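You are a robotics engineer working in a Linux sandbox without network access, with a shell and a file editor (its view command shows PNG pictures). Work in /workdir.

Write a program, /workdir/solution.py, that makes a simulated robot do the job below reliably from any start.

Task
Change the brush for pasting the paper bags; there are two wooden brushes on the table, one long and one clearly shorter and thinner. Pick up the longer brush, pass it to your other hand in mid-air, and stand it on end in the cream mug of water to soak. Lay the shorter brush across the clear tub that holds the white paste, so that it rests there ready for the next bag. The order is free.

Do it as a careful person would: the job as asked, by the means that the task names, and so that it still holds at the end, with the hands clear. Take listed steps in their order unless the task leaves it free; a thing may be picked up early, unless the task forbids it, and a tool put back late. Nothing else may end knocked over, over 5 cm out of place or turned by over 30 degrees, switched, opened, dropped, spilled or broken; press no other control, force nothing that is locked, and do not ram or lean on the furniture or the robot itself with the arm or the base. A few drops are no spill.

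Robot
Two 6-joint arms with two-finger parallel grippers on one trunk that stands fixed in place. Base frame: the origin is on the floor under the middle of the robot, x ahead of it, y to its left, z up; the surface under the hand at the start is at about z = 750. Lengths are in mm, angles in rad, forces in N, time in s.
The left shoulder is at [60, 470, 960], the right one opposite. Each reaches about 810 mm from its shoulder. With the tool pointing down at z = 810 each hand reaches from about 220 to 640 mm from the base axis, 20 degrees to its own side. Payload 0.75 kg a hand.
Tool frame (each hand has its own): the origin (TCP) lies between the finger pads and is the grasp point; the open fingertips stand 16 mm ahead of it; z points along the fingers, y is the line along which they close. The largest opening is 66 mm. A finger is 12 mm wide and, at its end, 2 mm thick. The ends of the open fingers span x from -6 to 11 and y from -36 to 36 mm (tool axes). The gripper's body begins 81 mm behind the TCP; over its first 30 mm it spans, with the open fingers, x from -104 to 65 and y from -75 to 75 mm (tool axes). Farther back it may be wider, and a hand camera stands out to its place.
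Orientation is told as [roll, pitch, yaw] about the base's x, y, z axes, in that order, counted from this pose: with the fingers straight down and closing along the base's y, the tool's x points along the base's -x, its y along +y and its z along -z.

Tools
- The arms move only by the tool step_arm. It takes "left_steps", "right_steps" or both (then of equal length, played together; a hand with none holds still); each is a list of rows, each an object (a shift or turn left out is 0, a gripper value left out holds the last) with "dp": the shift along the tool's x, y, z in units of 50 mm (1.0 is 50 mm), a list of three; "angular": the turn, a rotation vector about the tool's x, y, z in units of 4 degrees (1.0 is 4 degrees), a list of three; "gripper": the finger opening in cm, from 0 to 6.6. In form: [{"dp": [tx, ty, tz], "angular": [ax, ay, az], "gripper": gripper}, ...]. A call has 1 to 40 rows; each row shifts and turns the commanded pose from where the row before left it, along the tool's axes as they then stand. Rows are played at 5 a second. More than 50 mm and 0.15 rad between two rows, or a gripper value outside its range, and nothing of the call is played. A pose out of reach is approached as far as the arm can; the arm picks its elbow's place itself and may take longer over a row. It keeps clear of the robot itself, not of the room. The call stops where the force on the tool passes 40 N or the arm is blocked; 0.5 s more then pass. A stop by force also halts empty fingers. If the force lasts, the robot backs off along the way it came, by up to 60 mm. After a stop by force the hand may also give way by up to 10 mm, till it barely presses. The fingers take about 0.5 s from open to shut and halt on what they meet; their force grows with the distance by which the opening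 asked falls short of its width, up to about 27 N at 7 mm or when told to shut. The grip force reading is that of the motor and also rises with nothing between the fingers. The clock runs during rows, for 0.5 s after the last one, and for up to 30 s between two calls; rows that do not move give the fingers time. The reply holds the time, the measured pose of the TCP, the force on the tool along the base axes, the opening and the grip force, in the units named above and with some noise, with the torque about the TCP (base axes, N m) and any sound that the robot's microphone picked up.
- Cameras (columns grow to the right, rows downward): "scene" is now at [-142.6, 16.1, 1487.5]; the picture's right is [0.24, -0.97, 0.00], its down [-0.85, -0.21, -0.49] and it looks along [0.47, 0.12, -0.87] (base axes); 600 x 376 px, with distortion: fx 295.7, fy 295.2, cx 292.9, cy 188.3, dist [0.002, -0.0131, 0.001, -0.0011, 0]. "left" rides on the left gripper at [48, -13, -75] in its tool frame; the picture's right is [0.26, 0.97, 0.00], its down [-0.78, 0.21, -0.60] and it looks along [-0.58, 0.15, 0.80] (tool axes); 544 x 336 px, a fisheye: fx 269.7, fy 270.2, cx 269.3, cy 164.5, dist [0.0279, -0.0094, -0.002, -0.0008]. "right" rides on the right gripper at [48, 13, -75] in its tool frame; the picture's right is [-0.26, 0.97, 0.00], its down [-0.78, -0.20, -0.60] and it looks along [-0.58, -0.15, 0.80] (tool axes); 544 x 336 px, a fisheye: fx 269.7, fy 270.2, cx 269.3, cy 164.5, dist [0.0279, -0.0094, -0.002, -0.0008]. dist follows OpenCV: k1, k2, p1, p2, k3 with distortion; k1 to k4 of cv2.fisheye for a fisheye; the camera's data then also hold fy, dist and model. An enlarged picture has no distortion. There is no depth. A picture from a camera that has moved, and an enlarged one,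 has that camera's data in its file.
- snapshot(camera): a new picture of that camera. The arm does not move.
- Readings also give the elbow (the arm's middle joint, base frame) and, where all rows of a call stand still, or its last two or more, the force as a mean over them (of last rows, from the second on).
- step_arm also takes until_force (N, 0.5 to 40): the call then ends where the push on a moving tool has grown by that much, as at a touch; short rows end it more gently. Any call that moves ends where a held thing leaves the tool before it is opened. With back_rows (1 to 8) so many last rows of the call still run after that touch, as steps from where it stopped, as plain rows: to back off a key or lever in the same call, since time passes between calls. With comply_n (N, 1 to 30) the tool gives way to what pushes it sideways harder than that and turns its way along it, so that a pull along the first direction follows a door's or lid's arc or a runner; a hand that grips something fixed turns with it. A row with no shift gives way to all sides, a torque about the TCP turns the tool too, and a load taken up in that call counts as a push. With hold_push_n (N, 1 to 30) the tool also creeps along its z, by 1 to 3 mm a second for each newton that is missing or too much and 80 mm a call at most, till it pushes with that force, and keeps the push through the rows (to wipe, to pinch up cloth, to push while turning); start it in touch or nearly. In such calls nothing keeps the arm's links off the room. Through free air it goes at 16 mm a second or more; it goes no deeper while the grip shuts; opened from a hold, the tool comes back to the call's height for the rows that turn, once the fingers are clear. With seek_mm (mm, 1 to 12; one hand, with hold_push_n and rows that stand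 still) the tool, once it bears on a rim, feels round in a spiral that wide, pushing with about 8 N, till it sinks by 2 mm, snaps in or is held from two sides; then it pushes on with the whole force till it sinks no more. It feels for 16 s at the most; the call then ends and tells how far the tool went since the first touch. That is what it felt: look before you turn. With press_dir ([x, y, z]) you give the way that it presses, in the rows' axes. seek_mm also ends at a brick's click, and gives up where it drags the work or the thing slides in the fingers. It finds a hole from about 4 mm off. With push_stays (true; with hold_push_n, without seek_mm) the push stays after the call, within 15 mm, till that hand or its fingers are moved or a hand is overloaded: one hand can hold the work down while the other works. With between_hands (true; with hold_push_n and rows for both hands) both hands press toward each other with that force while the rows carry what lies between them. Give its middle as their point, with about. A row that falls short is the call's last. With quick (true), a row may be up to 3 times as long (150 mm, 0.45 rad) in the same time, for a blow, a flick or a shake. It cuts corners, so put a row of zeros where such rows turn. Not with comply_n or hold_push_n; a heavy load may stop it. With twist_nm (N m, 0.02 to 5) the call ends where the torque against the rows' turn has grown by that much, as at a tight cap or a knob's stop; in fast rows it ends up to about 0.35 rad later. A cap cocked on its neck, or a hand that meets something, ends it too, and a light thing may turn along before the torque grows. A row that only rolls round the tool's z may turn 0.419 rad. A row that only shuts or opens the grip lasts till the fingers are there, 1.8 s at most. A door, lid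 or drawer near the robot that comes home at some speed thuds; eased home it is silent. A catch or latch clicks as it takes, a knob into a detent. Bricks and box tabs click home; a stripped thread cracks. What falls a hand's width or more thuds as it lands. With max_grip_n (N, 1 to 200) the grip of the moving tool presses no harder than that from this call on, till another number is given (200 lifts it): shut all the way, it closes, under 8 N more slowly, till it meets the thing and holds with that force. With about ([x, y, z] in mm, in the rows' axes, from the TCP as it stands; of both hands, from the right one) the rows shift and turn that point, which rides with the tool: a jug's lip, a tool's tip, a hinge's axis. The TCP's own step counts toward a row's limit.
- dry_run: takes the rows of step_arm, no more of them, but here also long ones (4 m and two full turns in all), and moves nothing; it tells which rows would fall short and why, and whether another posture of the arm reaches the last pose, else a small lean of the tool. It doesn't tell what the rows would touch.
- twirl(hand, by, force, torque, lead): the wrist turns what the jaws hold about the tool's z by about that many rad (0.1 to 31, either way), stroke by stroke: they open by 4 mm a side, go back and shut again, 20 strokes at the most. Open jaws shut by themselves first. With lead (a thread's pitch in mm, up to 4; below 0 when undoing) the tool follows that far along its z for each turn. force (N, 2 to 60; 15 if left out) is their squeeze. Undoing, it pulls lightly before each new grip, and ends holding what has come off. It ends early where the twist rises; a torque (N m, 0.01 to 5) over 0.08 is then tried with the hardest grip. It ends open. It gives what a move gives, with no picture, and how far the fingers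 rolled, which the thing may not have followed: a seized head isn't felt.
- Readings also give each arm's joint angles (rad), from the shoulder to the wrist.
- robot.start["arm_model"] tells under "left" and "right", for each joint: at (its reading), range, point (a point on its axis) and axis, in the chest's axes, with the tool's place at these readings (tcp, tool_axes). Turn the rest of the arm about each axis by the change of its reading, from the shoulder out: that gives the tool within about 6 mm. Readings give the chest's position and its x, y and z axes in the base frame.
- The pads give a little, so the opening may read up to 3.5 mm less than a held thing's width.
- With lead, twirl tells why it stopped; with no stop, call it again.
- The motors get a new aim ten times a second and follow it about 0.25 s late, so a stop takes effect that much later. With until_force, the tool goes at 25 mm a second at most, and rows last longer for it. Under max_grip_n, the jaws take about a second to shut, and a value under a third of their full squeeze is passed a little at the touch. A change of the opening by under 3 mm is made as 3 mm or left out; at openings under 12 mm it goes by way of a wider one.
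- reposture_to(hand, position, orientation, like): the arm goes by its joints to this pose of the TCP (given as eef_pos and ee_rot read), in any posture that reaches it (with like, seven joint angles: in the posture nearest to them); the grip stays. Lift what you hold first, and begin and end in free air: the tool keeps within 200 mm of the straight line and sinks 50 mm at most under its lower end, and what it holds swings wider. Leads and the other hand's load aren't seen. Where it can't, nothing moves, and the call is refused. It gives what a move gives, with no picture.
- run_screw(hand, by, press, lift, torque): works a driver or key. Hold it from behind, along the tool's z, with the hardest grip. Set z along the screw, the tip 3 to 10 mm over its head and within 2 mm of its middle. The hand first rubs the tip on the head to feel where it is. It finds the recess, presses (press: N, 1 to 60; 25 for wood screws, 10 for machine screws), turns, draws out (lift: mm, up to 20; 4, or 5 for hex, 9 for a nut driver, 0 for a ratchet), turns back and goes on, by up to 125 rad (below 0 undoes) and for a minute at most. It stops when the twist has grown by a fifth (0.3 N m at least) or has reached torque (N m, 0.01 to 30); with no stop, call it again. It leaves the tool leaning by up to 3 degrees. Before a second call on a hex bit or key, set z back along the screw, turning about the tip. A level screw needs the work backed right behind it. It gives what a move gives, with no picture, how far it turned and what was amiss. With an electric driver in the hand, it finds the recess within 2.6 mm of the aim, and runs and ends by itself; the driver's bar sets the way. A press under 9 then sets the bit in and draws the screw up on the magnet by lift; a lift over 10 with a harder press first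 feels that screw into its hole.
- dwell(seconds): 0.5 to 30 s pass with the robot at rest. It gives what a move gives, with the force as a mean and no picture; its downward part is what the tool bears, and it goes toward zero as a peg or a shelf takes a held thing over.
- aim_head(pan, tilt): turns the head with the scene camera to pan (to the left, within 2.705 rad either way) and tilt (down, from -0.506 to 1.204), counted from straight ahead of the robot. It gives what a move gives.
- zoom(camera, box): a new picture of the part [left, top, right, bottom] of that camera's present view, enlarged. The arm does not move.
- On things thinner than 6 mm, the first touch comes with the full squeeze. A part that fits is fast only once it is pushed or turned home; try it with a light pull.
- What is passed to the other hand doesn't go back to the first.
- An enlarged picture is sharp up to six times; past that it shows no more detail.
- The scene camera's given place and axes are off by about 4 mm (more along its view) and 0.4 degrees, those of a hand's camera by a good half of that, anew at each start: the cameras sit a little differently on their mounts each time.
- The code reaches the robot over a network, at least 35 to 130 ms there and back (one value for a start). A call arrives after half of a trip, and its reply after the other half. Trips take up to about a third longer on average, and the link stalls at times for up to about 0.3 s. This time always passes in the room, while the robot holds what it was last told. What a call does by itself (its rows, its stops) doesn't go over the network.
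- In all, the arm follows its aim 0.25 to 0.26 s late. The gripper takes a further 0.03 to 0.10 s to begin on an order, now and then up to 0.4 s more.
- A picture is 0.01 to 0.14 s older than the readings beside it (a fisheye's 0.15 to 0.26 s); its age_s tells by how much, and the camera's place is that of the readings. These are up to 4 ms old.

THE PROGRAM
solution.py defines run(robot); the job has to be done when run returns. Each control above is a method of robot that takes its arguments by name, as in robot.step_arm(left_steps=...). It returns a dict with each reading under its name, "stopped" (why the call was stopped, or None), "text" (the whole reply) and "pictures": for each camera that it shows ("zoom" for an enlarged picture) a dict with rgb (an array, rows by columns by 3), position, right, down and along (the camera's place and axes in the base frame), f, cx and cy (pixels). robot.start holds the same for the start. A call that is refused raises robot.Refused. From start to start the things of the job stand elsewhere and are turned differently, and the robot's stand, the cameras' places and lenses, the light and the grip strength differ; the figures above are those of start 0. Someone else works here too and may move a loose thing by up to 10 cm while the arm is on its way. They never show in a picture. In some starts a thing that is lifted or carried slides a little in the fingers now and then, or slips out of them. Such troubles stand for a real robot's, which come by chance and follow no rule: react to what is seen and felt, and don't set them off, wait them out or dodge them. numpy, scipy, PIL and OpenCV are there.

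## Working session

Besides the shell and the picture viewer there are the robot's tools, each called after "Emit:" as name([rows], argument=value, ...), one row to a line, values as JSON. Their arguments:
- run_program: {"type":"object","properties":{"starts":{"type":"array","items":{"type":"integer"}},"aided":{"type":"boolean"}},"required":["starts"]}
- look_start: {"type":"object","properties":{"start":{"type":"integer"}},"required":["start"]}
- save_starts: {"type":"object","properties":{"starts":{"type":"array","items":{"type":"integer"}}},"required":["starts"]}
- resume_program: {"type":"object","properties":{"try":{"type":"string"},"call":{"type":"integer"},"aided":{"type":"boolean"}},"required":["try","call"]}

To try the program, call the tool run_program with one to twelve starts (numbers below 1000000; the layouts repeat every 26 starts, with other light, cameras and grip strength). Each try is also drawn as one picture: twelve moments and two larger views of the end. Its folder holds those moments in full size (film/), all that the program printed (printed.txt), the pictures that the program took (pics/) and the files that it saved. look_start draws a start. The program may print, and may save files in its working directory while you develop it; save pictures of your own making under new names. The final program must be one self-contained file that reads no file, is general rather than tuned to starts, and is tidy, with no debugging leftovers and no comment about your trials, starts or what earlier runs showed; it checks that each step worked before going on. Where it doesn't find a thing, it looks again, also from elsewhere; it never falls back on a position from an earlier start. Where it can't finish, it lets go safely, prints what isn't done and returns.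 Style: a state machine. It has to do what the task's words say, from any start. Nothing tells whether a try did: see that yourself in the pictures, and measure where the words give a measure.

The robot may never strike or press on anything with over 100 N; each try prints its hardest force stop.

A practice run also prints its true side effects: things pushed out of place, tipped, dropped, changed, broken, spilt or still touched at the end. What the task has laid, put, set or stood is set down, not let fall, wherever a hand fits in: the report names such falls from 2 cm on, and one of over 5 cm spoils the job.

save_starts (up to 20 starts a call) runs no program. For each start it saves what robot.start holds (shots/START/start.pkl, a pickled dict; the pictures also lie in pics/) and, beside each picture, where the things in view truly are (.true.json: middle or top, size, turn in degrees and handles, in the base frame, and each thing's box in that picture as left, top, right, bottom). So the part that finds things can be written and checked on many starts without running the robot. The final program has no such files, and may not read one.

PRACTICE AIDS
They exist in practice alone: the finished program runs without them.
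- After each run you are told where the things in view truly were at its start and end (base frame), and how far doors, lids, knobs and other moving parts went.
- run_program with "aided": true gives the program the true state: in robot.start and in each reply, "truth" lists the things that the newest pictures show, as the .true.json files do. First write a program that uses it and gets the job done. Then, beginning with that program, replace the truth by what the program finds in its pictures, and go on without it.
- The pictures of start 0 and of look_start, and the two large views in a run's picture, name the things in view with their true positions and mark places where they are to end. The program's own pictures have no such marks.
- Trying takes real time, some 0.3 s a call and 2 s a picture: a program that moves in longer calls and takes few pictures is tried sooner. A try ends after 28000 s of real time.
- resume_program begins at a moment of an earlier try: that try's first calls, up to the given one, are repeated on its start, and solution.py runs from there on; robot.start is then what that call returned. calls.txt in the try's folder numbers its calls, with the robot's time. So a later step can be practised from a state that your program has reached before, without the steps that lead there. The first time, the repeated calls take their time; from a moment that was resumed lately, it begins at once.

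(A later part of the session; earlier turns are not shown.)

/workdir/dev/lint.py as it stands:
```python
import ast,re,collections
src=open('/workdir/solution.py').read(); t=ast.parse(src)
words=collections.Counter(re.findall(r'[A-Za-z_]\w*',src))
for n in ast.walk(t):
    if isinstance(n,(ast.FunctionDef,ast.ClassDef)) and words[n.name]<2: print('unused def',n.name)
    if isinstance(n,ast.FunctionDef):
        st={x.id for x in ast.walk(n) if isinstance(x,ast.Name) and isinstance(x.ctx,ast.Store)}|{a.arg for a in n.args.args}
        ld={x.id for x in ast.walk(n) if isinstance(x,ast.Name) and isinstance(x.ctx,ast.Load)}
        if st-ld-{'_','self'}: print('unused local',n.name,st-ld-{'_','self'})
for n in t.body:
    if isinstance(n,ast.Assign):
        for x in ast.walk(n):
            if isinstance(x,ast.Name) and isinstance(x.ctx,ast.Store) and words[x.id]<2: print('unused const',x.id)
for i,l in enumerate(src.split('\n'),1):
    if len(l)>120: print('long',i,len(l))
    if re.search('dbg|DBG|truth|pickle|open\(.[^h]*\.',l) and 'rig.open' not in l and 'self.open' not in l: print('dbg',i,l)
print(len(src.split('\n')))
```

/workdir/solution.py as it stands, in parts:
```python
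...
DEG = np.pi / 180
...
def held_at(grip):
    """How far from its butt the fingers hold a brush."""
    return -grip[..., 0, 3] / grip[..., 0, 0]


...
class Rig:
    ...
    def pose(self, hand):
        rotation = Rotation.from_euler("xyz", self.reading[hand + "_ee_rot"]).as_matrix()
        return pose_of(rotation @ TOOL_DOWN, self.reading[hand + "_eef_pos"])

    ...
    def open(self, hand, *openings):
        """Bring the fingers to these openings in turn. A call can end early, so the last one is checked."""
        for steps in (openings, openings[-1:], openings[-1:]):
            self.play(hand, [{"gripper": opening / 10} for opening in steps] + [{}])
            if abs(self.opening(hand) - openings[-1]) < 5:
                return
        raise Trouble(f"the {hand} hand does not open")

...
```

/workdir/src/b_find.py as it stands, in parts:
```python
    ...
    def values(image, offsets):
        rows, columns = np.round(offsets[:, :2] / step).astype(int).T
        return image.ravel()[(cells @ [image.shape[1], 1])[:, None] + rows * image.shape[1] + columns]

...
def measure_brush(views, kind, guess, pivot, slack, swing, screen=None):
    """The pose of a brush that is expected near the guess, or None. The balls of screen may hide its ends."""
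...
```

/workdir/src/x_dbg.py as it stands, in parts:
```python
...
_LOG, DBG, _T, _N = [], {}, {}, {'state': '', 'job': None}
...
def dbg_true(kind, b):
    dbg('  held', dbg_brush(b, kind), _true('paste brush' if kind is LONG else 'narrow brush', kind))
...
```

```bash
cd /workdir && sed -n 800,1180p solution.py
```

```text
def backed_off(poses, distance=HOVER):
    return poses @ shift(-distance * Z)


def raised(poses, height):
    return shift(height * Z) @ poses


def cheapest(hand, poses, grips, costs):
    best = np.argmin(costs)
    return Plan(hand, poses[best], np.broadcast_to(grips, poses.shape)[best], costs[best])


def repetition(poses, tried):
    """A cost for being like poses that have been tried already."""
    scale = np.array([0.5, 0.5, 0.5, 40])
    return sum(4 * np.exp(-np.sum(((poses - pose) / scale) ** 2, axis=(-2, -1))) for pose in tried)


def pick_options(hand, kind, brush, tub, obstacles, best_at, tried):
    """Poses, grips and costs for taking a lying brush, best at best_at from its butt."""
    s, side, slant, roll = combinations(np.arange(25, kind.wood - 5, 10.0), (-1, 1),
                                        np.arange(-30, 31, 15) * DEG, np.arange(-68, 69, 4) * DEG)
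    points = along(brush, s)
    on_table = points[:, 2] < TABLE + 15
    room = points[:, 2] - ground(tub, points) - 6 * ~on_table
    grips = make_grip(s, side, slant, np.clip(FINGERTIP - room, -5, FINGERTIP - 5))
    poses = frame(place(brush), axis_of(brush)) @ turn(X, roll) @ inverse(grips)
    costs = ((roll / np.where(on_table, 13 * DEG, 30 * DEG)) ** 2 + (slant / (20 * DEG)) ** 2
             + np.sqrt(1 + ((s - best_at) / 15) ** 2) + 0.7 * (side > 0))
    costs[on_table & (np.abs(roll) > 28 * DEG)] = np.inf  # the upper finger would pass over the brush
    costs += 10 * np.clip(1 - beyond_rim(tub, points) / 25, 0, 1) ** 2  # the paste would stick to the fingers
    costs += (fingers_cost(hand, poses, NARROW_OPENING, obstacles)
              + sum(fingers_cost(hand, backed_off(poses, standoff), PICK_OPENING, obstacles) / 2
                    for standoff in (NEAR, HOVER)))
    return poses, grips, costs + repetition(poses, tried)


def fingers_cost(hand, poses, opening, obstacles):
    """The awkwardness of poses in which the open fingertips may touch the table."""
    obstacles = [obstacle for obstacle in obstacles if obstacle is not table_top]
    return awkwardness(hand, poses, tool_balls(opening), obstacles + [lambda p: table_top(p) + 12], 12.0)


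def receiving_grip(grip):
    """The taker's grip on the long brush: beside the giver's, and well above the mug."""
    s = held_at(grip)
    s = s + GRIP_SPACING if s < 0.45 * LONG.wood else min(s - GRIP_SPACING, STANDING_GRIP)
    return make_grip(s, -1, 0.0, -7.0)


def plan_meeting(giver, grip, joints, spot, obstacles, tried):
    """Where the giver offers the long brush, near spot, and where the other hand takes it."""
    taker, taken = OTHER[giver], receiving_grip(grip)
    x, y, z, yaw, roll = combinations(np.arange(320, 521, 40), np.arange(-160, 161, 40), (TABLE + 180, TABLE + 215),
                                      np.r_[-45:46:15, 135:226:15] * DEG, np.arange(45, 86, 20) * DEG)
    direction = heading(yaw)
    brush = frame(np.stack([x, y, z], -1) - held_at(taken) * direction, direction)
    inward = np.sign(direction[:, 0]) * (-1 if giver == "left" else 1)
    offer = brush @ turn(X, inward * roll) @ inverse(grip)
    take = brush @ turn(X, inward * (roll - 135 * DEG)) @ inverse(taken)
    tool = tool_balls(WIDE_OPEN)
    costs = crowding(brush_balls(LONG, brush), obstacles, 50.0) + repetition(offer, tried)
    for hand, poses in ((giver, offer), (taker, take)):
        costs += awkwardness(hand, poses, tool, obstacles, 35.0) + strain(solve_joints(hand, backed_off(poses, 90)))
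    costs += (dot(*[along(brush, LONG.balance)[:, :2] - spot[:2]] * 2) / 150 ** 2 + (z - TABLE) / 100
              + np.linalg.norm(solve_joints(giver, offer) - joints, axis=-1) / 2)
    return cheapest(giver, offer, grip, costs), cheapest(taker, take, taken, costs)


def in_mug(mug, towards, lean):
    """The long brush with its bristles on the mug's floor, leaning evenly across the middle."""
    direction = -np.sin(lean) * towards - np.cos(lean) * Z
    tip = mug + (MUG_RIM - MUG_FLOOR) * (-Z - np.tan(lean) / 2 * towards)
    return frame(tip - LONG.length * direction, direction, towards)


def over_mug(brush, mug, height):
    """The brush moved so that its bristles are this high over the middle of the mug."""
    return shift(mug + height * Z - along(brush, LONG.length)) @ brush


def drawn_back(poses, towards, distance=85.0):
    """The open hand follows the long brush as that tips onto the mug's rim, and draws back by the distance.

    It aims a little high, because an arm sags when its shoulder turns from lowering to lifting.
    """
    return shift(30 * towards + (15 + distance / 10) * Z) @ backed_off(poses, distance)


def hidden_share(hand, poses, tool, targets):
    """The share of the targets that an arm hides from the head."""
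    balls = arm_balls(hand, solve_joints(hand, poses), tool)
    offsets = targets - NECK - NECK_TO_EYE * X
    return screened(balls, NECK + NECK_TO_EYE * X, unit(offsets), np.linalg.norm(offsets, axis=-1), 15).mean(-1)


def plan_stand(hand, grip, mug, obstacles, tried=(), joints=None, keep_free=None):
    """The pose that leans the long brush in the mug, out of the way of the balls keep_free."""
    towards, roll = combinations(np.arange(0, 360, 15) * DEG, np.arange(0, 360, 10) * DEG)
    brush = in_mug(mug, heading(towards), LEAN)
    hovering = over_mug(brush, mug, 50)
    poses, above = [b @ turn(X, roll) @ inverse(grip) for b in (brush, hovering)]
    tool = tool_balls(WIDE_OPEN)
    costs = (awkwardness(hand, poses, tool, obstacles, 50.0) + awkwardness(hand, above, tool, obstacles)
             + awkwardness(hand, drawn_back(poses, heading(towards)), tool, obstacles, 50.0) / 2)
    free = np.isfinite(costs)
    targets = np.concatenate([carry(hovering[free], scaled(np.linspace(170, LONG.length, 6), X)),
                              np.broadcast_to(mug, (free.sum(), 2, 3))], axis=1)
    costs[free] += 10 * hidden_share(hand, above[free], tool, targets)
    costs += 150 * np.clip(dot(axis_of(brush), unit(mug - NECK)) - 0.75, 0, None) ** 2
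    costs += 6 * np.clip(axis_of(poses, 2)[:, 2], 0, None) ** 2 + repetition(poses, tried)
    if joints is not None:
        costs += np.linalg.norm(solve_joints(hand, above) - joints, axis=-1) / 2
    if keep_free is not None:
        resting = brush_balls(LONG, in_mug(mug, heading(towards), RESTING_LEAN))
        costs += 10 * np.clip(1 - clearances(resting, [heap(keep_free)])[:, 0] / 110, 0, None) ** 2
    return cheapest(hand, poses, grip, costs)


def plan_lay(hand, picked, grip, tub, obstacles, tried):
    """The pose that holds the narrow brush level across the tub, with the side up that it had when picked."""
    picked_roll = -np.arcsin((picked @ grip)[2, 1])
    yaw, flip, roll, aside, slide = combinations(np.arange(-30, 31, 10) * DEG, (-90 * DEG, 90 * DEG),
                                                 np.arange(-45, 46, 7.5) * DEG, (-20.0, 0.0, 20.0), (0.0, 10.0))
    direction = axis_of(tub @ turn(Z, yaw + flip))
    middle = along(tub, aside) + NARROW.radius(NARROW.balance) * Z
    brush = frame(middle - scaled(NARROW.balance + slide, direction), direction)
    poses = brush @ turn(X, roll) @ inverse(grip)
    tool = tool_balls(NARROW_OPENING)
    costs = (awkwardness(hand, poses, tool, obstacles) + awkwardness(hand, raised(poses, LOOK_HEIGHT), tool, obstacles)
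             + 2 * hidden_share(hand, poses, tool, carry(brush, scaled(np.linspace(0, NARROW.wood, 8), X)))
             + (yaw / (30 * DEG)) ** 2 + (aside / 25) ** 2 + (slide / 15) ** 2 + repetition(poses, tried)
             + (roll / (30 * DEG)) ** 2 + ((roll - picked_roll) / (22 * DEG)) ** 4)
    return cheapest(hand, poses, grip, costs)


def best_pair(hand, options, sequel):
    """The pick that goes best with what follows it, and that sequel; each way round is weighed."""
    poses, grips, costs = options
    picks = [cheapest(hand, poses, grips, np.where(grips[:, 0, 0] * side > 0, costs, np.inf)) for side in (-1, 1)]
    return min([(pick, sequel(pick)) for pick in picks if np.isfinite(pick.cost)], key=total_cost, default=None)


def total_cost(plans):
    return np.inf if plans is None else sum(plan.cost for plan in plans)


def plan_look(hand, spot, obstacles):
    """A pose from which the hand's camera sees the table round a spot, between the open fingers."""
    yaw, roll, pitch = combinations(np.arange(-180, 180, 15) * DEG, np.arange(-20, 21, 10) * DEG,
                                    np.arange(-30, 11, 10) * DEG)
    rotation = turn(Z, yaw) @ pose_of(TOOL_DOWN, np.zeros(3)) @ turn(X, roll) @ turn(Y, -pitch)
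    poses = shift(spot) @ rotation @ shift([70, 0, -200])
    sight = unit(carry(poses, HAND_CAMERA[None])[:, 0] - spot)
    costs = (awkwardness(hand, poses, tool_balls(WIDE_OPEN), obstacles, 40.0) + 3 * np.cos(yaw) ** 2
             + dot(*[sight - unit(Z + 0.15 * X)] * 2) / 0.2 ** 2)
    return cheapest(hand, poses, np.eye(4), costs)


def plan_put_down(hand, kind, grip, view, spot, obstacles):
    """A pose that lays a held brush on bare table near a spot; the narrow one within the other hand's reach."""
    x, y, yaw, roll = combinations(*[np.arange(-300, 301, 30)] * 2, np.arange(0, 360, 15) * DEG,
                                   np.arange(-12, 13, 12) * DEG)
    balance = np.stack([spot[0] + x, spot[1] + y, np.full(x.shape, TABLE)], axis=-1)
    brush = frame(balance - kind.balance * heading(yaw), heading(yaw))
    s, t, z = combinations(np.linspace(-25, kind.length + 25, 14), (-45, -15, 15, 45), 0)
    taken_up = 1 - bare(view.colours(carry(brush, np.stack([s, t, z], axis=-1))))
    costs = 60 * taken_up.mean(-1) + (roll / (15 * DEG)) ** 2 + np.hypot(x, y) / 200
    if kind is NARROW:
        reach = (SHOULDER[OTHER[hand]] - balance) * [1, 1, 0]
        costs += np.clip(np.linalg.norm(reach, axis=-1) - 540, 0, None) / 12 + dot(unit(reach), axis_of(brush, 1)) ** 2
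    poses = raised(brush, FINGERTIP - along(grip, held_at(grip))[2]) @ turn(X, roll) @ inverse(grip)
    borne = taken_up[:, (np.abs(s - kind.balance) < 50) & (np.abs(t) < 20)].mean(-1) < 0.2
    costs[borne] += (fingers_cost(hand, poses[borne], NARROW_OPENING, obstacles)
                     + strain(solve_joints(hand, backed_off(poses[borne])))
                     + crowding(brush_balls(kind, raised(brush[borne], 8)), obstacles, 50.0))
    return cheapest(hand, poses, grip, np.where(borne, costs, np.inf))


def plan_route(hand, start, goal, tool, obstacles):
    """Poses on a free way from start to goal, or None. Joints move evenly between waypoints."""
    first, last = solve_joints(hand, start), solve_joints(hand, goal)
    ends = clearances(arm_balls(hand, np.array([first, last]), tool), obstacles)
    needed = np.minimum(ends.min(0) - 2, 25)
    lifts = [[solve_joints(hand, raised(pose, height)) for height in (0, 50, 110)] for pose in (start, goal)]
    detours = [[a, b] for a in lifts[0] for b in lifts[1]]
    random = np.random.default_rng(0)
    spread = np.array([0.4, 0.4, 0.4, 0.6, 0.4, 0.8])
    for _ in range(150):
        via = np.clip((first + last) / 2 + spread * random.normal(size=6), JOINT_LOW, JOINT_HIGH)
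        detours.append([lifts[0][random.integers(3)], via, lifts[1][random.integers(3)]])
    best, best_cost = None, np.inf
    for detour in detours:
        waypoints = np.array([first] + detour + [last])
        steps = np.linalg.norm(np.diff(waypoints, axis=0) * [2, 2, 1.5, 0.7, 1, 0.7], axis=1)
        if steps.sum() >= best_cost:
            continue
        marks = np.r_[0, np.cumsum(steps)]
        samples = np.linspace(0, marks[-1], int(marks[-1] / 0.04) + 2)
        joints = np.stack([np.interp(samples, marks, q) for q in waypoints.T], axis=-1)
        if not np.allclose(joints, np.clip(joints, np.minimum(JOINT_LOW, first), np.maximum(JOINT_HIGH, first))):
            continue
        room = clearances(arm_balls(hand, joints, tool), obstacles).min(0)
        cost = steps.sum() + np.sum(np.clip(np.minimum(ends.min(0), 50) - room, 0, None)) / 25
        if np.all(room >= needed) and cost < best_cost:
            best, best_cost = joints, cost
    return None if best is None else links(hand, best)[2]


# ---------------------------------------------------------------- motion

TOUCH = 9.5  # N, more than the joints' friction shows on the way down


class Rig:
    """Moves the arms. The joints are soft, so every move starts from the measured pose."""

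    def __init__(self, robot):
        self.robot, self.reading = robot, robot.start
        self.held = {}  # by hand: the kind of brush and the grip on it

    def pose(self, hand):
        rotation = Rotation.from_euler("xyz", self.reading[hand + "_ee_rot"]).as_matrix()
        return pose_of(rotation @ TOOL_DOWN, self.reading[hand + "_eef_pos"])

    def joints(self, hand):
        return solve_joints(hand, self.pose(hand))

    def opening(self, hand):
        return self.reading[hand + "_width"]

    def grips_something(self, hand):
        return 0.8 < self.opening(hand) < 15.0

    def tool(self, hand):
        """Balls that fill the gripper and what it holds."""
        balls = tool_balls(self.opening(hand))
        return np.concatenate([balls, brush_balls(*self.held[hand])]) if hand in self.held else balls

    def play(self, hand, rows, may_touch=False):
        try:
            self.reading = self.robot.step_arm(**{hand + "_steps": rows})
        except self.robot.Refused as refusal:
            raise Trouble(f"a move of the {hand} arm was refused: {refusal}") from None
        for holder in list(self.held):
            if not self.grips_something(holder):
                raise Trouble(f"the {self.held.pop(holder)[0].name} slipped out of the {holder} hand")
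        if self.reading["stopped"] and not may_touch:
            raise Trouble(f"the {hand} arm stopped: {self.reading['stopped']}")

    def open(self, hand, *openings):
        """Bring the fingers to these openings in turn. A call can end early, so the last one is checked."""
        for steps in (openings, openings[-1:], openings[-1:]):
            self.play(hand, [{"gripper": opening / 10} for opening in steps] + [{}])
            if abs(self.opening(hand) - openings[-1]) < 5:
                return
        raise Trouble(f"the {hand} hand does not open")

    def grasp(self, hand, kind, brush):
        grip = centred(inverse(self.pose(hand)) @ brush)
        self.play(hand, [{"gripper": 0}, {}])
        if not self.grips_something(hand):
            raise Trouble(f"the {hand} hand missed the {kind.name}")
        self.held[hand] = kind, grip

    def release(self, hand, opening):
        """Open the fingers step by step."""
        del self.held[hand]
        self.open(hand, 16, *np.arange(16, opening, 8), opening, opening)

    def follow(self, hand, poses, pace, may_touch=False):
        """Go through the poses, gently at both ends, by at most pace mm a row."""
        sizes = [max(gap(a, b), 280 * np.linalg.norm(twist(a, b))) for a, b in zip(poses, poses[1:])]
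        marks = np.r_[0, np.cumsum(sizes)]
        count = int(marks[-1] / pace) + 3
        if count > 39 and len(poses) > 2:
            self.follow(hand, poses[:len(poses) // 2 + 1], pace)
            return self.follow(hand, poses[len(poses) // 2:], pace)
        count = min(count, 39)
        speeds = np.minimum(np.minimum(np.arange(count), np.arange(count)[::-1]) + 1, 3)
        indices = np.interp(np.r_[0, np.cumsum(speeds)] / speeds.sum() * marks[-1], marks, np.arange(len(poses)))
        stops = [between(poses[i], poses[i + 1], np.array([index - i]))[0]
                 for index, i in zip(indices, np.minimum(indices.astype(int), len(poses) - 2))]
        self.play(hand, [{"dp": list(place(inverse(a) @ b) / 50), "angular": list(twist(a, b) / (4 * DEG))}
                         for a, b in zip(stops, stops[1:])] + [{}], may_touch)
        if gap(self.pose(hand), poses[-1]) > 60:
            raise Trouble(f"the {hand} arm did not get where it was sent")

    def move(self, hand, goal, pace, may_touch=False):
        self.follow(hand, [self.pose(hand), goal], pace, may_touch)

    def touch_down(self, hand, goal):
        """Move along the fingers of a pose down to the table, and on until their tips bear on it."""
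        tips = np.stack(combinations((-4, 8), np.array([-0.5, 0.5]) * self.opening(hand), FINGERTIP), axis=-1)
        goal = backed_off(goal, (carry(goal, tips)[:, 2].min() - TABLE + 2) / axis_of(goal, 2)[2])
        if carry(self.pose(hand), tips)[:, 2].min() < TABLE + 8:
            self.settle(hand, backed_off(goal, NEAR), 7.0)
        self.move(hand, goal, 10.0, may_touch=True)
        for _ in range(4):
            if self.reading[hand + "_ft_force"][2] > TOUCH or self.reading["stopped"]:
                return
            self.move(hand, raised(self.pose(hand), -3), 10.0, may_touch=True)

    def settle(self, hand, goal, tolerance=3.0, tries=4):
        """Move, and correct the pose until it is read within the tolerance."""
        for _ in range(tries):
            pose = self.pose(hand)
            if gap(pose, goal) < tolerance and np.linalg.norm(twist(pose, goal)) < 0.6 * DEG * tolerance:
                return
            self.move(hand, goal, 15.0)


# ---------------------------------------------------------------- the job

HEAD_AIMS = ((0.0, 0.95), (0.5, 0.95), (-0.5, 0.95), (0.0, 0.7))
PARK = {hand: pose_of(TOOL_DOWN, SHOULDER[hand] + [280, 0, 120]) for hand in HANDS}
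STEREO_PAN = 0.7
MOST_TRIES, MOST_SEARCHES, MOST_FAILURES = 8, 2, 6


def around(spot, reach, heights):
    return np.array([[*(spot[:2] + reach * way[:2]), z] for way in ROUND[::3] for z in heights])


def brush_ends(kind, brush):
    return along(brush, np.array([-15, kind.length + 15]))


def motion_onto(brush, target, s):
    """The least motion that lays a brush along the target, with their points at s together."""
    return shift(along(target, s)) @ swivel(axis_of(brush), axis_of(target)) @ shift(-along(brush, s))


def slope_of(brush):
    return np.arcsin(axis_of(brush)[2])


def sloped(brush, s, slope):
    """The brush turned about its point at s so that it rises towards its bristles at this angle."""
    direction = np.cos(slope) * unit(axis_of(brush) * [1, 1, 0]) + np.sin(slope) * Z
    return frame(along(brush, s) - s * direction, direction)


class Job:
    """The state machine. A state is a method that returns the next state, or raises Trouble."""

    def __init__(self, robot):
        self.robot, self.rig, self.eyes = robot, Rig(robot), Eyes(robot)
        self.mug = self.tub = self.standing = None
        self.handle_ways = ROUND
        self.lying = {}  # by kind: the pose of a brush as last seen lying
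        self.taker = None  # the hand that the long brush has been passed to
        self.set_down = False  # the narrow brush was last let go on the tub; it did not fall there
        self.tried = defaultdict(list)  # by state: the poses that it has aimed for
        self.way_out = None  # a hand that is close to things, and a pose in free air for it
        self.wanted = None  # the kind of brush to search for
        self.tries, self.failures, self.searches = Counter(), Counter(), Counter()

    def run(self):
        state = self.survey
        while state:
            self.tries[state] += 1
            try:
                state = state()
            except Trouble as trouble:
                print(f"{state.__name__}: {trouble}")
                self.failures[state] += 1
                if state == self.give_up:
                    break
                state = self.recover if self.failures[state] < MOST_FAILURES else self.give_up
        self.report()

    def report(self):
        undone = [text for text, done in (
            ("the long brush has not been passed to the other hand", self.taker is not None),
            ("the long brush is not seen standing in the mug", self.standing is not None),
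            ("the narrow brush is not seen lying across the tub", self.narrow_is_laid())) if not done]
        print("Not done: " + "; ".join(undone) if undone else "Done.")
```

```bash
cd /workdir && sed -n 1180,1580p solution.py
```

```text
        print("Not done: " + "; ".join(undone) if undone else "Done.")

    # ------------------------------------------------------------ what is known

    def narrow_is_laid(self):
        return self.set_down and NARROW in self.lying and lies_across(self.tub, self.lying[NARROW])

    def work_spot(self):
        return (place(self.tub) + self.mug) / 2

    def obstacles(self, but=None):
        if self.mug is None or self.tub is None:
            return FIXTURES + [lambda points: points[..., 2] - MUG_RIM]
        brushes = list(self.lying.items()) + [(LONG, self.standing)] * (self.standing is not None)
        return (FIXTURES + [mug_body(self.mug, self.handle_ways), tub_body(self.tub)]
                + [rod(kind, brush) for kind, brush in brushes if kind is not but])

    def pick_plans(self, kind, hands, best_at, sequel):
        """The best pick of a lying brush, and the plan that sequel(pick, obstacles) gives for it."""
        obstacles, tried = self.obstacles(but=kind), self.tried[self.pick_long if kind is LONG else self.pick_narrow]
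        return min([best_pair(hand, pick_options(hand, kind, self.lying[kind], self.tub, obstacles, best_at, tried),
                              lambda pick: sequel(pick, obstacles)) for hand in hands], key=total_cost)

    def plan_long(self):
        """The pick of the long brush, and how it gets into the mug. Once passed, it stays with its taker."""
        def stand(pick, obstacles):
            return plan_stand(pick.hand, pick.grip, self.mug, obstacles)

        def pass_and_stand(pick, obstacles):
            return plan_stand(OTHER[pick.hand], receiving_grip(pick.grip), self.mug, obstacles)

        plans = self.pick_plans(LONG, [self.taker], STANDING_GRIP + 25, stand) if self.taker else None
        if np.isfinite(total_cost(plans)):
            return plans
        on_table = along(self.lying[LONG], BUTT_GRIP)[2] < TABLE + 15  # only the fingertips get round it there
        return self.pick_plans(LONG, HANDS, LONG.balance if on_table else BUTT_GRIP, pass_and_stand)

    def plan_narrow(self):
        """The pick of the narrow brush, and how it gets on the tub."""
        def lay(pick, obstacles):
            plan = plan_lay(pick.hand, pick.pose, pick.grip, self.tub, obstacles, self.tried[self.lay_narrow])
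            return replace(pick, cost=RELAY_COST) if self.needs_relay(plan) else plan

        return self.pick_plans(NARROW, HANDS, NARROW.balance, lay)

    def needs_relay(self, lay):
        """Whether the other arm had better lay the narrow brush on the tub."""
        return lay.cost > RELAY_COST and lay.hand != ("left" if place(self.tub)[1] > 0 else "right")

    def room_for_narrow(self):
        """Balls that fill the way of the arms that are to move the narrow brush."""
        plans = self.plan_narrow() if NARROW in self.lying else None
        if not np.isfinite(total_cost(plans)):
            return np.array([[*place(self.tub) + 100 * Z, 100]])
        return np.concatenate([arm_balls(plan.hand, solve_joints(plan.hand, raised(plan.pose, height)),
                                         tool_balls(WIDE_OPEN)) for plan in plans for height in (0, 90)])

    def hides_vessels(self, hand):
        targets = np.vstack([around(self.mug, MUG_RADIUS, (MUG_RIM,)), around(place(self.tub), 75, (TUB_RIM,))])
        return hidden_share(hand, self.rig.pose(hand), self.rig.tool(hand), targets) > 0.1

    def see_held(self, hand, views, slack):
        """The pose of the brush in a hand as pictures from the head show it, or None."""
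        rig, (kind, grip) = self.rig, self.rig.held[hand]
        arm = arm_balls(hand, rig.joints(hand), tool_balls(rig.opening(hand)))
        brush = measure_brush(views, kind, rig.pose(hand) @ grip, held_at(grip), np.array([25, slack, slack]),
                              slack * DEG, arm)
        return brush

    def held_ends(self, hand):
        kind, grip = self.rig.held[hand]
        return brush_ends(kind, self.rig.pose(hand) @ grip)

    # ------------------------------------------------------------ shared moves

    def travel(self, hand, goal):
        rig, other = self.rig, OTHER[hand]
        obstacles = self.obstacles() + [heap(arm_balls(other, rig.joints(other), rig.tool(other)))]
        route = plan_route(hand, rig.pose(hand), goal, rig.tool(hand), obstacles)
        if route is None:
            raise Trouble(f"the {hand} arm finds no free way")
        rig.follow(hand, route, 28.0 if hand in rig.held else 38.0)

    def park(self, hand):
        if gap(self.rig.pose(hand), PARK[hand]) > 60:
            self.travel(hand, PARK[hand])

    def withdraw(self):
        if self.way_out:
            (hand, pose), self.way_out = self.way_out, None
            self.rig.move(hand, pose, 12.0)

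    def line_up(self, hand, kind, pose, grip):
        """Steer the open fingers round a brush by the hand's own camera.

        Returns the pose of the brush as that camera saw it, and whether the fingers are ready to shut on it.
        """
        rig, s, brush, first = self.rig, held_at(grip), pose @ grip, pose
        on_table = along(brush, s)[2] < TABLE + 15
        play = 16 if on_table else np.clip(FINGERTIP - along(grip, s)[2] - 8, 4, 10)  # the table sets the depth
        for standoff, tolerance in ((HOVER, (15, 8, 15)), (NEAR, (10, 4, 10)), (0, (14, 7, play))):
            for _ in range(3 if standoff else 2):
                if standoff == 0 and on_table:
                    rig.open(hand, NARROW_OPENING)
                    rig.touch_down(hand, pose)
                else:
                    rig.settle(hand, backed_off(pose, standoff), min(tolerance) * 0.7)
                self.way_out = hand, backed_off(pose, HOVER + 15)
                brush = measure_brush([self.eyes.from_hand(hand)], kind, brush, s, 15.0, 6 * DEG)
                if brush is None:
                    raise Trouble(f"the {hand} hand's camera does not find the {kind.name}")
                seen = inverse(pose) @ brush
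                offset = along(seen, s) - along(grip, s)
                if standoff < HOVER and abs(offset[0]) < 20:
                    offset -= dot(offset, axis_of(seen)) * axis_of(seen)
                pose = pose @ shift(offset) @ turn(Z, np.arctan(axis_of(seen)[1] / axis_of(seen)[0]))
                if gap(pose, first) > 45:
                    raise Trouble(f"the {kind.name} is no longer where it was")
                error = place(inverse(rig.pose(hand)) @ backed_off(pose, standoff))
                if np.all(np.abs(error) < tolerance) and not standoff:
                    return brush, True
                if not np.isfinite(awkwardness(hand, pose[None], tool_balls(NARROW_OPENING), [base_plate])[0]):
                    return brush, False
                if np.all(np.abs(error) < tolerance):
                    break
            if abs(error[1]) > 11:
                return brush, False
        return brush, abs(error[2]) < 14

    def pick(self, kind, plans, tried):
        """Lift a lying brush. If the hand cannot get at it as planned, back off and keep the closer look."""
        if not np.isfinite(total_cost(plans)):
            raise Trouble(f"no hand can take the {kind.name} as it lies")
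        rig, hand, brush = self.rig, plans[0].hand, self.lying[kind]
        tried.append(plans[0].pose)
        self.park(OTHER[hand])
        rig.open(hand, PICK_OPENING)
        self.travel(hand, backed_off(plans[0].pose, HOVER + 20))
        seen, ready = self.line_up(hand, kind, plans[0].pose, plans[0].grip)
        if not ready:
            s = held_at(plans[0].grip)
            self.lying[kind] = raised(sloped(seen, s, slope_of(brush)), along(brush, s)[2] - along(seen, s)[2])
            return self.withdraw()
        rig.grasp(hand, kind, seen)
        del self.lying[kind]
        if kind is LONG and hand != self.taker:
            self.taker = None
        lifted = raised(rig.pose(hand), 22)
        under_plate = PLATE_FRONT + 25 - brush_ends(kind, brush)[:, 0].min()
        if under_plate > 0:
            rig.settle(hand, lifted, 8.0)
            lifted = shift(under_plate * X) @ lifted
        rig.follow(hand, [rig.pose(hand), lifted, backed_off(raised(lifted, 35), 40)], 12.0)
        self.way_out = None

    # ------------------------------------------------------------ states

    def survey(self):
        """With the hands out of the way, find the things."""
        rig = self.rig
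        for hand in sorted(HANDS, key=lambda hand: (hand in rig.held, -rig.pose(hand)[2, 3])):
            if hand not in rig.held or self.hides_vessels(hand):
                self.park(hand)
        for pan, tilt in HEAD_AIMS:
            view = self.eyes.overview(pan, tilt)
            middle, reach = view.at_height(view.axes[2], TABLE) + 90 * heading(pan), (320, 520)
            mug, tub = find_mug(view, middle, reach), find_tub(view, middle, reach)
            if mug is not None and tub is not None:
                break
            for hand in list(rig.held):
                self.park(hand)
        else:
            raise Trouble("the mug and the tub are not both to be seen")
        self.mug, self.tub, self.handle_ways = mug, tub, handle_ways(view, mug)
        if not rig.held:
            self.standing = find_standing(view, mug)
            self.lying = find_lying(view, middle, reach, tub, self.standing)
        return self.choose

    def choose(self):
        for hand, (kind, _) in self.rig.held.items():
            if kind is NARROW:
                return self.lay_narrow
            return self.stand_long if hand == self.taker else self.pass_on
        for kind, done, state in ((LONG, self.standing is not None, self.pick_long),
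                                  (NARROW, self.narrow_is_laid(), self.pick_narrow)):
            if done or self.tries[state] >= MOST_TRIES:
                continue
            if kind in self.lying:
                return state
            if self.searches[kind] < MOST_SEARCHES:
                self.wanted = kind
                return self.search
        return None

    def search(self):
        """Look for a brush with the hands' cameras, first where the robot's plate hides the table."""
        rig, centre = self.rig, self.work_spot()
        for x, aside in ((225, 0), (225, -220), (225, 220), (430, -170), (430, 170), (600, 0)):
            spot = np.array([x, centre[1] + aside, TABLE])
            plan = min([plan_look(hand, spot, self.obstacles()) for hand in HANDS], key=lambda plan: plan.cost)
            if not np.isfinite(plan.cost):
                continue
            self.park(OTHER[plan.hand])
            rig.open(plan.hand, WIDE_OPEN)
            self.travel(plan.hand, plan.pose)
            found = find_lying(self.eyes.from_hand(plan.hand), spot, (200, 260), self.tub, self.standing)
            if self.wanted in found:
                self.lying[self.wanted] = found[self.wanted]
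                return self.choose
        self.searches[self.wanted] += 1
        raise Trouble(f"the {self.wanted.name} is not found")

    def pick_long(self):
        self.pick(LONG, self.plan_long(), self.tried[self.pick_long])
        return self.choose

    def pass_on(self):
        """Pass the long brush to the other hand in mid-air."""
        rig, (giver,) = self.rig, self.rig.held
        taker, grip = OTHER[giver], rig.held[giver][1]
        self.park(taker)
        for _ in range(3):
            offer, take = plan_meeting(giver, grip, rig.joints(giver), self.work_spot(), self.obstacles(),
                                       self.tried[self.pass_on])
            if not np.isfinite(offer.cost):
                raise Trouble("the hands find no place to meet")
            self.travel(giver, offer.pose)
            brush = self.see_held(giver, [self.eyes.close_up(self.held_ends(giver))], 7.0)
            if brush is None:
                brush = rig.pose(giver) @ grip
                break
            grip = grip_of(rig.pose(giver), brush)
            rig.held[giver] = LONG, grip
            if dot(axis_of(brush), axis_of(offer.pose @ offer.grip)) > np.cos(12 * DEG):
                break
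        self.tried[self.pass_on].append(offer.pose)
        taken = receiving_grip(grip)
        pose = motion_onto(offer.pose @ offer.grip, brush, 0) @ take.pose @ take.grip @ inverse(taken)
        rig.open(taker, WIDE_OPEN)
        self.travel(taker, backed_off(pose, HOVER + 30))
        seen, ready = self.line_up(taker, LONG, pose, taken)
        if not ready:
            raise Trouble(f"the {taker} hand cannot be lined up with the long brush")
        rig.grasp(taker, LONG, seen)
        self.taker, self.way_out = taker, (giver, backed_off(rig.pose(giver), 90))
        rig.release(giver, 48)
        self.withdraw()
        self.park(giver)
        return self.choose

    def see_mug(self, hand):
        """Find the mug anew, and return the pose of the brush that is held over it.

        One picture does not tell how far away the brush is, so two are taken and lined up on the mug's rim.
        """
        points = np.vstack([self.held_ends(hand), around(self.mug, 90, (TABLE, MUG_RIM))])
        views = [self.eyes.close_up(points, aside) for aside in (-STEREO_PAN, STEREO_PAN)]
        mugs = [find_mug(view, self.mug, 110) for view in views]
        if any(mug is None for mug in mugs):
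            raise Trouble("the mug is not to be seen under the brush")
        if max(np.linalg.norm(mug - self.mug) for mug in mugs) > 30 or np.linalg.norm(mugs[0] - mugs[1]) > 20:
            raise Trouble("the mug is no longer where it was")
        self.mug = np.mean(mugs, axis=0)
        for view, mug in zip(views, mugs):
            view.align(mug, self.mug)
        brush = self.see_held(hand, views, 15.0)
        if brush is None:
            raise Trouble("the brush is not to be seen over the mug")
        self.rig.held[hand] = LONG, grip_of(self.rig.pose(hand), brush)
        return brush

    def stand_long(self):
        rig, (hand,) = self.rig, self.rig.held
        grip, tried = rig.held[hand][1], self.tried[self.stand_long]
        plan = plan_stand(hand, grip, self.mug, self.obstacles(), tried, rig.joints(hand), self.room_for_narrow())
        if not np.isfinite(plan.cost):
            raise Trouble("the mug is out of reach")
        tried.append(plan.pose)
        self.travel(hand, over_mug(plan.pose @ grip, self.mug, 85) @ inverse(grip))
        for _ in range(6):
            brush = self.see_mug(hand)
            lean = np.clip(np.arccos(-axis_of(brush)[2]), LEAN - 3 * DEG, LEAN + 2 * DEG)
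            leaning = in_mug(self.mug, -unit(axis_of(brush) * [1, 1, 0]), lean)
            error = along(brush, LONG.length) - self.mug
            if np.linalg.norm(error[:2]) < 8 and error[2] < 40:
                break
            height = 25 if np.linalg.norm(error[:2]) < 45 else 45
            rig.settle(hand, motion_onto(brush, over_mug(leaning, self.mug, height), LONG.length) @ rig.pose(hand))
        else:
            raise Trouble("the bristles cannot be brought over the mug")
        start = rig.pose(hand)
        self.way_out = hand, raised(start, 40)
        entry, end = [motion_onto(brush, target, LONG.length) @ start
                      for target in (over_mug(leaning, self.mug, -8), leaning)]
        rig.follow(hand, [start, entry, end], 10.0)
        rig.settle(hand, end, 4.0, tries=1)
        tip = along(self.see_mug(hand), LONG.length)
        if np.linalg.norm((tip - self.mug)[:2]) > MUG_RADIUS + 8 or tip[2] > MUG_FLOOR + 35:
            raise Trouble("the bristles have not gone into the mug")
        if tip[2] > MUG_FLOOR + 8:
            rig.move(hand, raised(rig.pose(hand), MUG_FLOOR - tip[2]), 8.0)
        pose, towards = rig.pose(hand), -unit(axis_of(leaning) * [1, 1, 0])
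        self.way_out = hand, drawn_back(pose, towards)
        self.standing = in_mug(self.mug, towards, RESTING_LEAN)
        rig.release(hand, WIDE_OPEN)
        rig.move(hand, drawn_back(pose, towards, 0.0), 10.0)
        self.withdraw()
        return self.survey

    def pick_narrow(self):
        self.pick(NARROW, self.plan_narrow(), self.tried[self.pick_narrow])
        self.set_down = False
        return self.choose

    def see_tub(self, hand):
        """Check the tub's place, and return the pose of the brush that is held over it.

        One picture does not tell how the brush slopes, so that is taken from the readings.
        """
        view = self.eyes.close_up(np.vstack([self.held_ends(hand), around(place(self.tub), 150, (TUB_RIM,))]))
        tub, brush = find_tub(view, place(self.tub), 100, trust=0.18), self.see_held(hand, [view], 5.0)
        if tub is None:
            raise Trouble("the tub is not to be seen")
        if gap(tub, self.tub) > 25:
            raise Trouble("the tub is no longer where it was")
        grip = self.rig.held[hand][1]
        expected = self.rig.pose(hand) @ grip
        return expected if brush is None else sloped(brush, held_at(grip), slope_of(expected))

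    def lay_narrow(self):
        rig, (hand,) = self.rig, self.rig.held
        grip, tried = rig.held[hand][1], self.tried[self.lay_narrow]
        plan = plan_lay(hand, self.tried[self.pick_narrow][-1], grip, self.tub, self.obstacles(), tried)
        if self.needs_relay(plan):
            return self.put_down
        if not np.isfinite(plan.cost):
            raise Trouble("the tub is out of reach")
        tried.append(plan.pose)
        self.travel(hand, raised(plan.pose, LOOK_HEIGHT))
        rig.settle(hand, raised(plan.pose, LOOK_HEIGHT), 8.0)
        target = raised(sloped(plan.pose @ grip, held_at(grip), -5 * DEG), 3)  # the far side of the rim is met first
        pose = motion_onto(self.see_tub(hand), target, held_at(grip)) @ rig.pose(hand)
        self.way_out = hand, raised(pose, 75)
        rig.settle(hand, raised(pose, 25))
        if not lies_across(self.tub, raised(sloped(self.see_tub(hand), held_at(grip), 0), -25)):
            raise Trouble("the narrow brush is not in place over the tub")
        for _ in range(2):  # no fine corrections here: a held brush that bears on the rim stirs the paste
            rig.move(hand, pose, 5.0)
            if rig.pose(hand)[2, 3] < pose[2, 3] + 8:
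                break
        else:
            raise Trouble("the narrow brush does not come down on the tub")
        self.set_down = True
        rig.release(hand, NARROW_OPENING)
        self.withdraw()
        return self.survey

    def put_down(self):
        """Lay the held brush on a bare part of the table."""
        rig, (hand,) = self.rig, self.rig.held
        (kind, grip), spot = rig.held[hand], self.work_spot()
        self.park(hand)
        view = self.eyes.close_up(around(spot, 400, (TABLE,)))
        plan = plan_put_down(hand, kind, grip, view, spot, self.obstacles())
        if not np.isfinite(plan.cost):
            raise Trouble(f"there is no free place for the {kind.name}")
        self.travel(hand, backed_off(plan.pose))
        self.way_out = hand, backed_off(plan.pose, HOVER + 15)
        rig.settle(hand, backed_off(plan.pose, NEAR), 6.0)
        rig.touch_down(hand, plan.pose)
        rig.release(hand, NARROW_OPENING)
        self.withdraw()
        return self.survey

    def recover(self):
        """Get clear of things, keeping hold of what is still held, and look again."""
        rig = self.rig
        if self.way_out and self.way_out[0] not in rig.held and rig.opening(self.way_out[0]) < NARROW_OPENING:
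            rig.open(self.way_out[0], NARROW_OPENING)
        self.withdraw()
        return self.survey

    def give_up(self):
        """Put down what is held, and park the arms."""
        self.withdraw()
        if self.rig.held:
            self.put_down()
        for hand in HANDS:
            self.park(hand)
        return None


def run(robot):
    Job(robot).run()
```

```bash
cd /workdir && cp -r src src_v6 && grep -n -A6 'brush = measure_brush(views, kind, rig.pose' src/e_job.py && grep -n 'facing' src/b_find.py && for f in a_base b_view b_find c_plan d_rig e_job; do echo "== $f"; head -3 src/$f.py | cat -A | cut -c1-90; tail -2 src/$f.py | cat -A | cut -c1-90; done
```

```text
134:        brush = measure_brush(views, kind, rig.pose(hand) @ grip, held_at(grip), np.array([25, slack, slack]),
135-                              slack * DEG, arm)
136-        dbg_true(kind, brush)  #DBG
137-        return brush
138-
139-    def held_ends(self, hand):
140-        kind, grip = self.rig.held[hand]
98:        facing = (normals[:, 0] - 1j * normals[:, 1]) ** 2
99:        scores = ((values(edges, points) * facing).real + values(table, points + 6 * normals) / 2
125:def facing(view, line):
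136:    line, half = facing(view, line), 130
== a_base
"""Change the pasting brush.$
$
The long brush is picked up, passed to the other hand and stood in the mug; the$
    return cost$
$
== b_view
$
# ---------------------------------------------------------------- pictures$
$
    offsets = [np.arange(-half, half + step / 2, step) for half in np.broadcast_to(reach, 
    return middle + np.stack(np.meshgrid(*offsets, [0.0], indexing="ij"), axis=-1)[:, :, 0
== b_find
$
# ---------------------------------------------------------------- finding the mug and the
$
        dbg_pic(hand, reply)  #DBG$
        return View(reply["pictures"][hand], self.casts[hand])$
== c_plan
$
# ---------------------------------------------------------------- planning$
# A grip is the pose of a brush in the tool frame.$
    return None if best is None else links(hand, best)[2]$
$
== d_rig
$
# ---------------------------------------------------------------- motion$
$
            self.move(hand, goal, 15.0)$
$
== e_job
$
# ---------------------------------------------------------------- the job$
$
def run(robot):$
    Job(robot).run()$
```

```bash
cd /workdir && python3 - <<'E'
import re
p='src/e_job.py'; s=open(p).read()
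old='''        brush = measure_brush(views, kind, rig.pose(hand) @ grip, held_at(grip), np.array([25, slack, slack]),
                              slack * DEG, arm)
        dbg_true(kind, brush)  #DBG
        return brush
'''
new='''        return measure_brush(views, kind, rig.pose(hand) @ grip, held_at(grip), np.array([25, slack, slack]),
                             slack * DEG, arm)
'''
assert s.count(old)==1; open(p,'w').write(s.replace(old,new))
p='src/b_find.py'; s=open(p).read()
s=s.replace("        facing = (normals[:, 0] - 1j","        outward = (normals[:, 0] - 1j").replace("values(edges, points) * facing)","values(edges, points) * outward)")
open(p,'w').write(s+"\n")
open('src/b_view.py','a').write("\n")
E
./build.sh final && python3 dev/lint.py 2>/dev/null; grep -n -i 'dbg\|truth\|open(.*["'"'"']\(r\|w\)\|pickle\|trial\|start [0-9]' solution.py; grep -n 'outward' solution.py; md5sum solution.py; cp solution.py solution_final_v1.py
```

```text
1575 ../solution.py
1576
459:    """Points round the tub's rim in its own frame, and the outward direction at each."""
505:        outward = (normals[:, 0] - 1j * normals[:, 1]) ** 2
506:        scores = ((values(edges, points) * outward).real + values(table, points + 6 * normals) / 2
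8119a825323e4ed4e1f202cc31d4b842  solution.py
```

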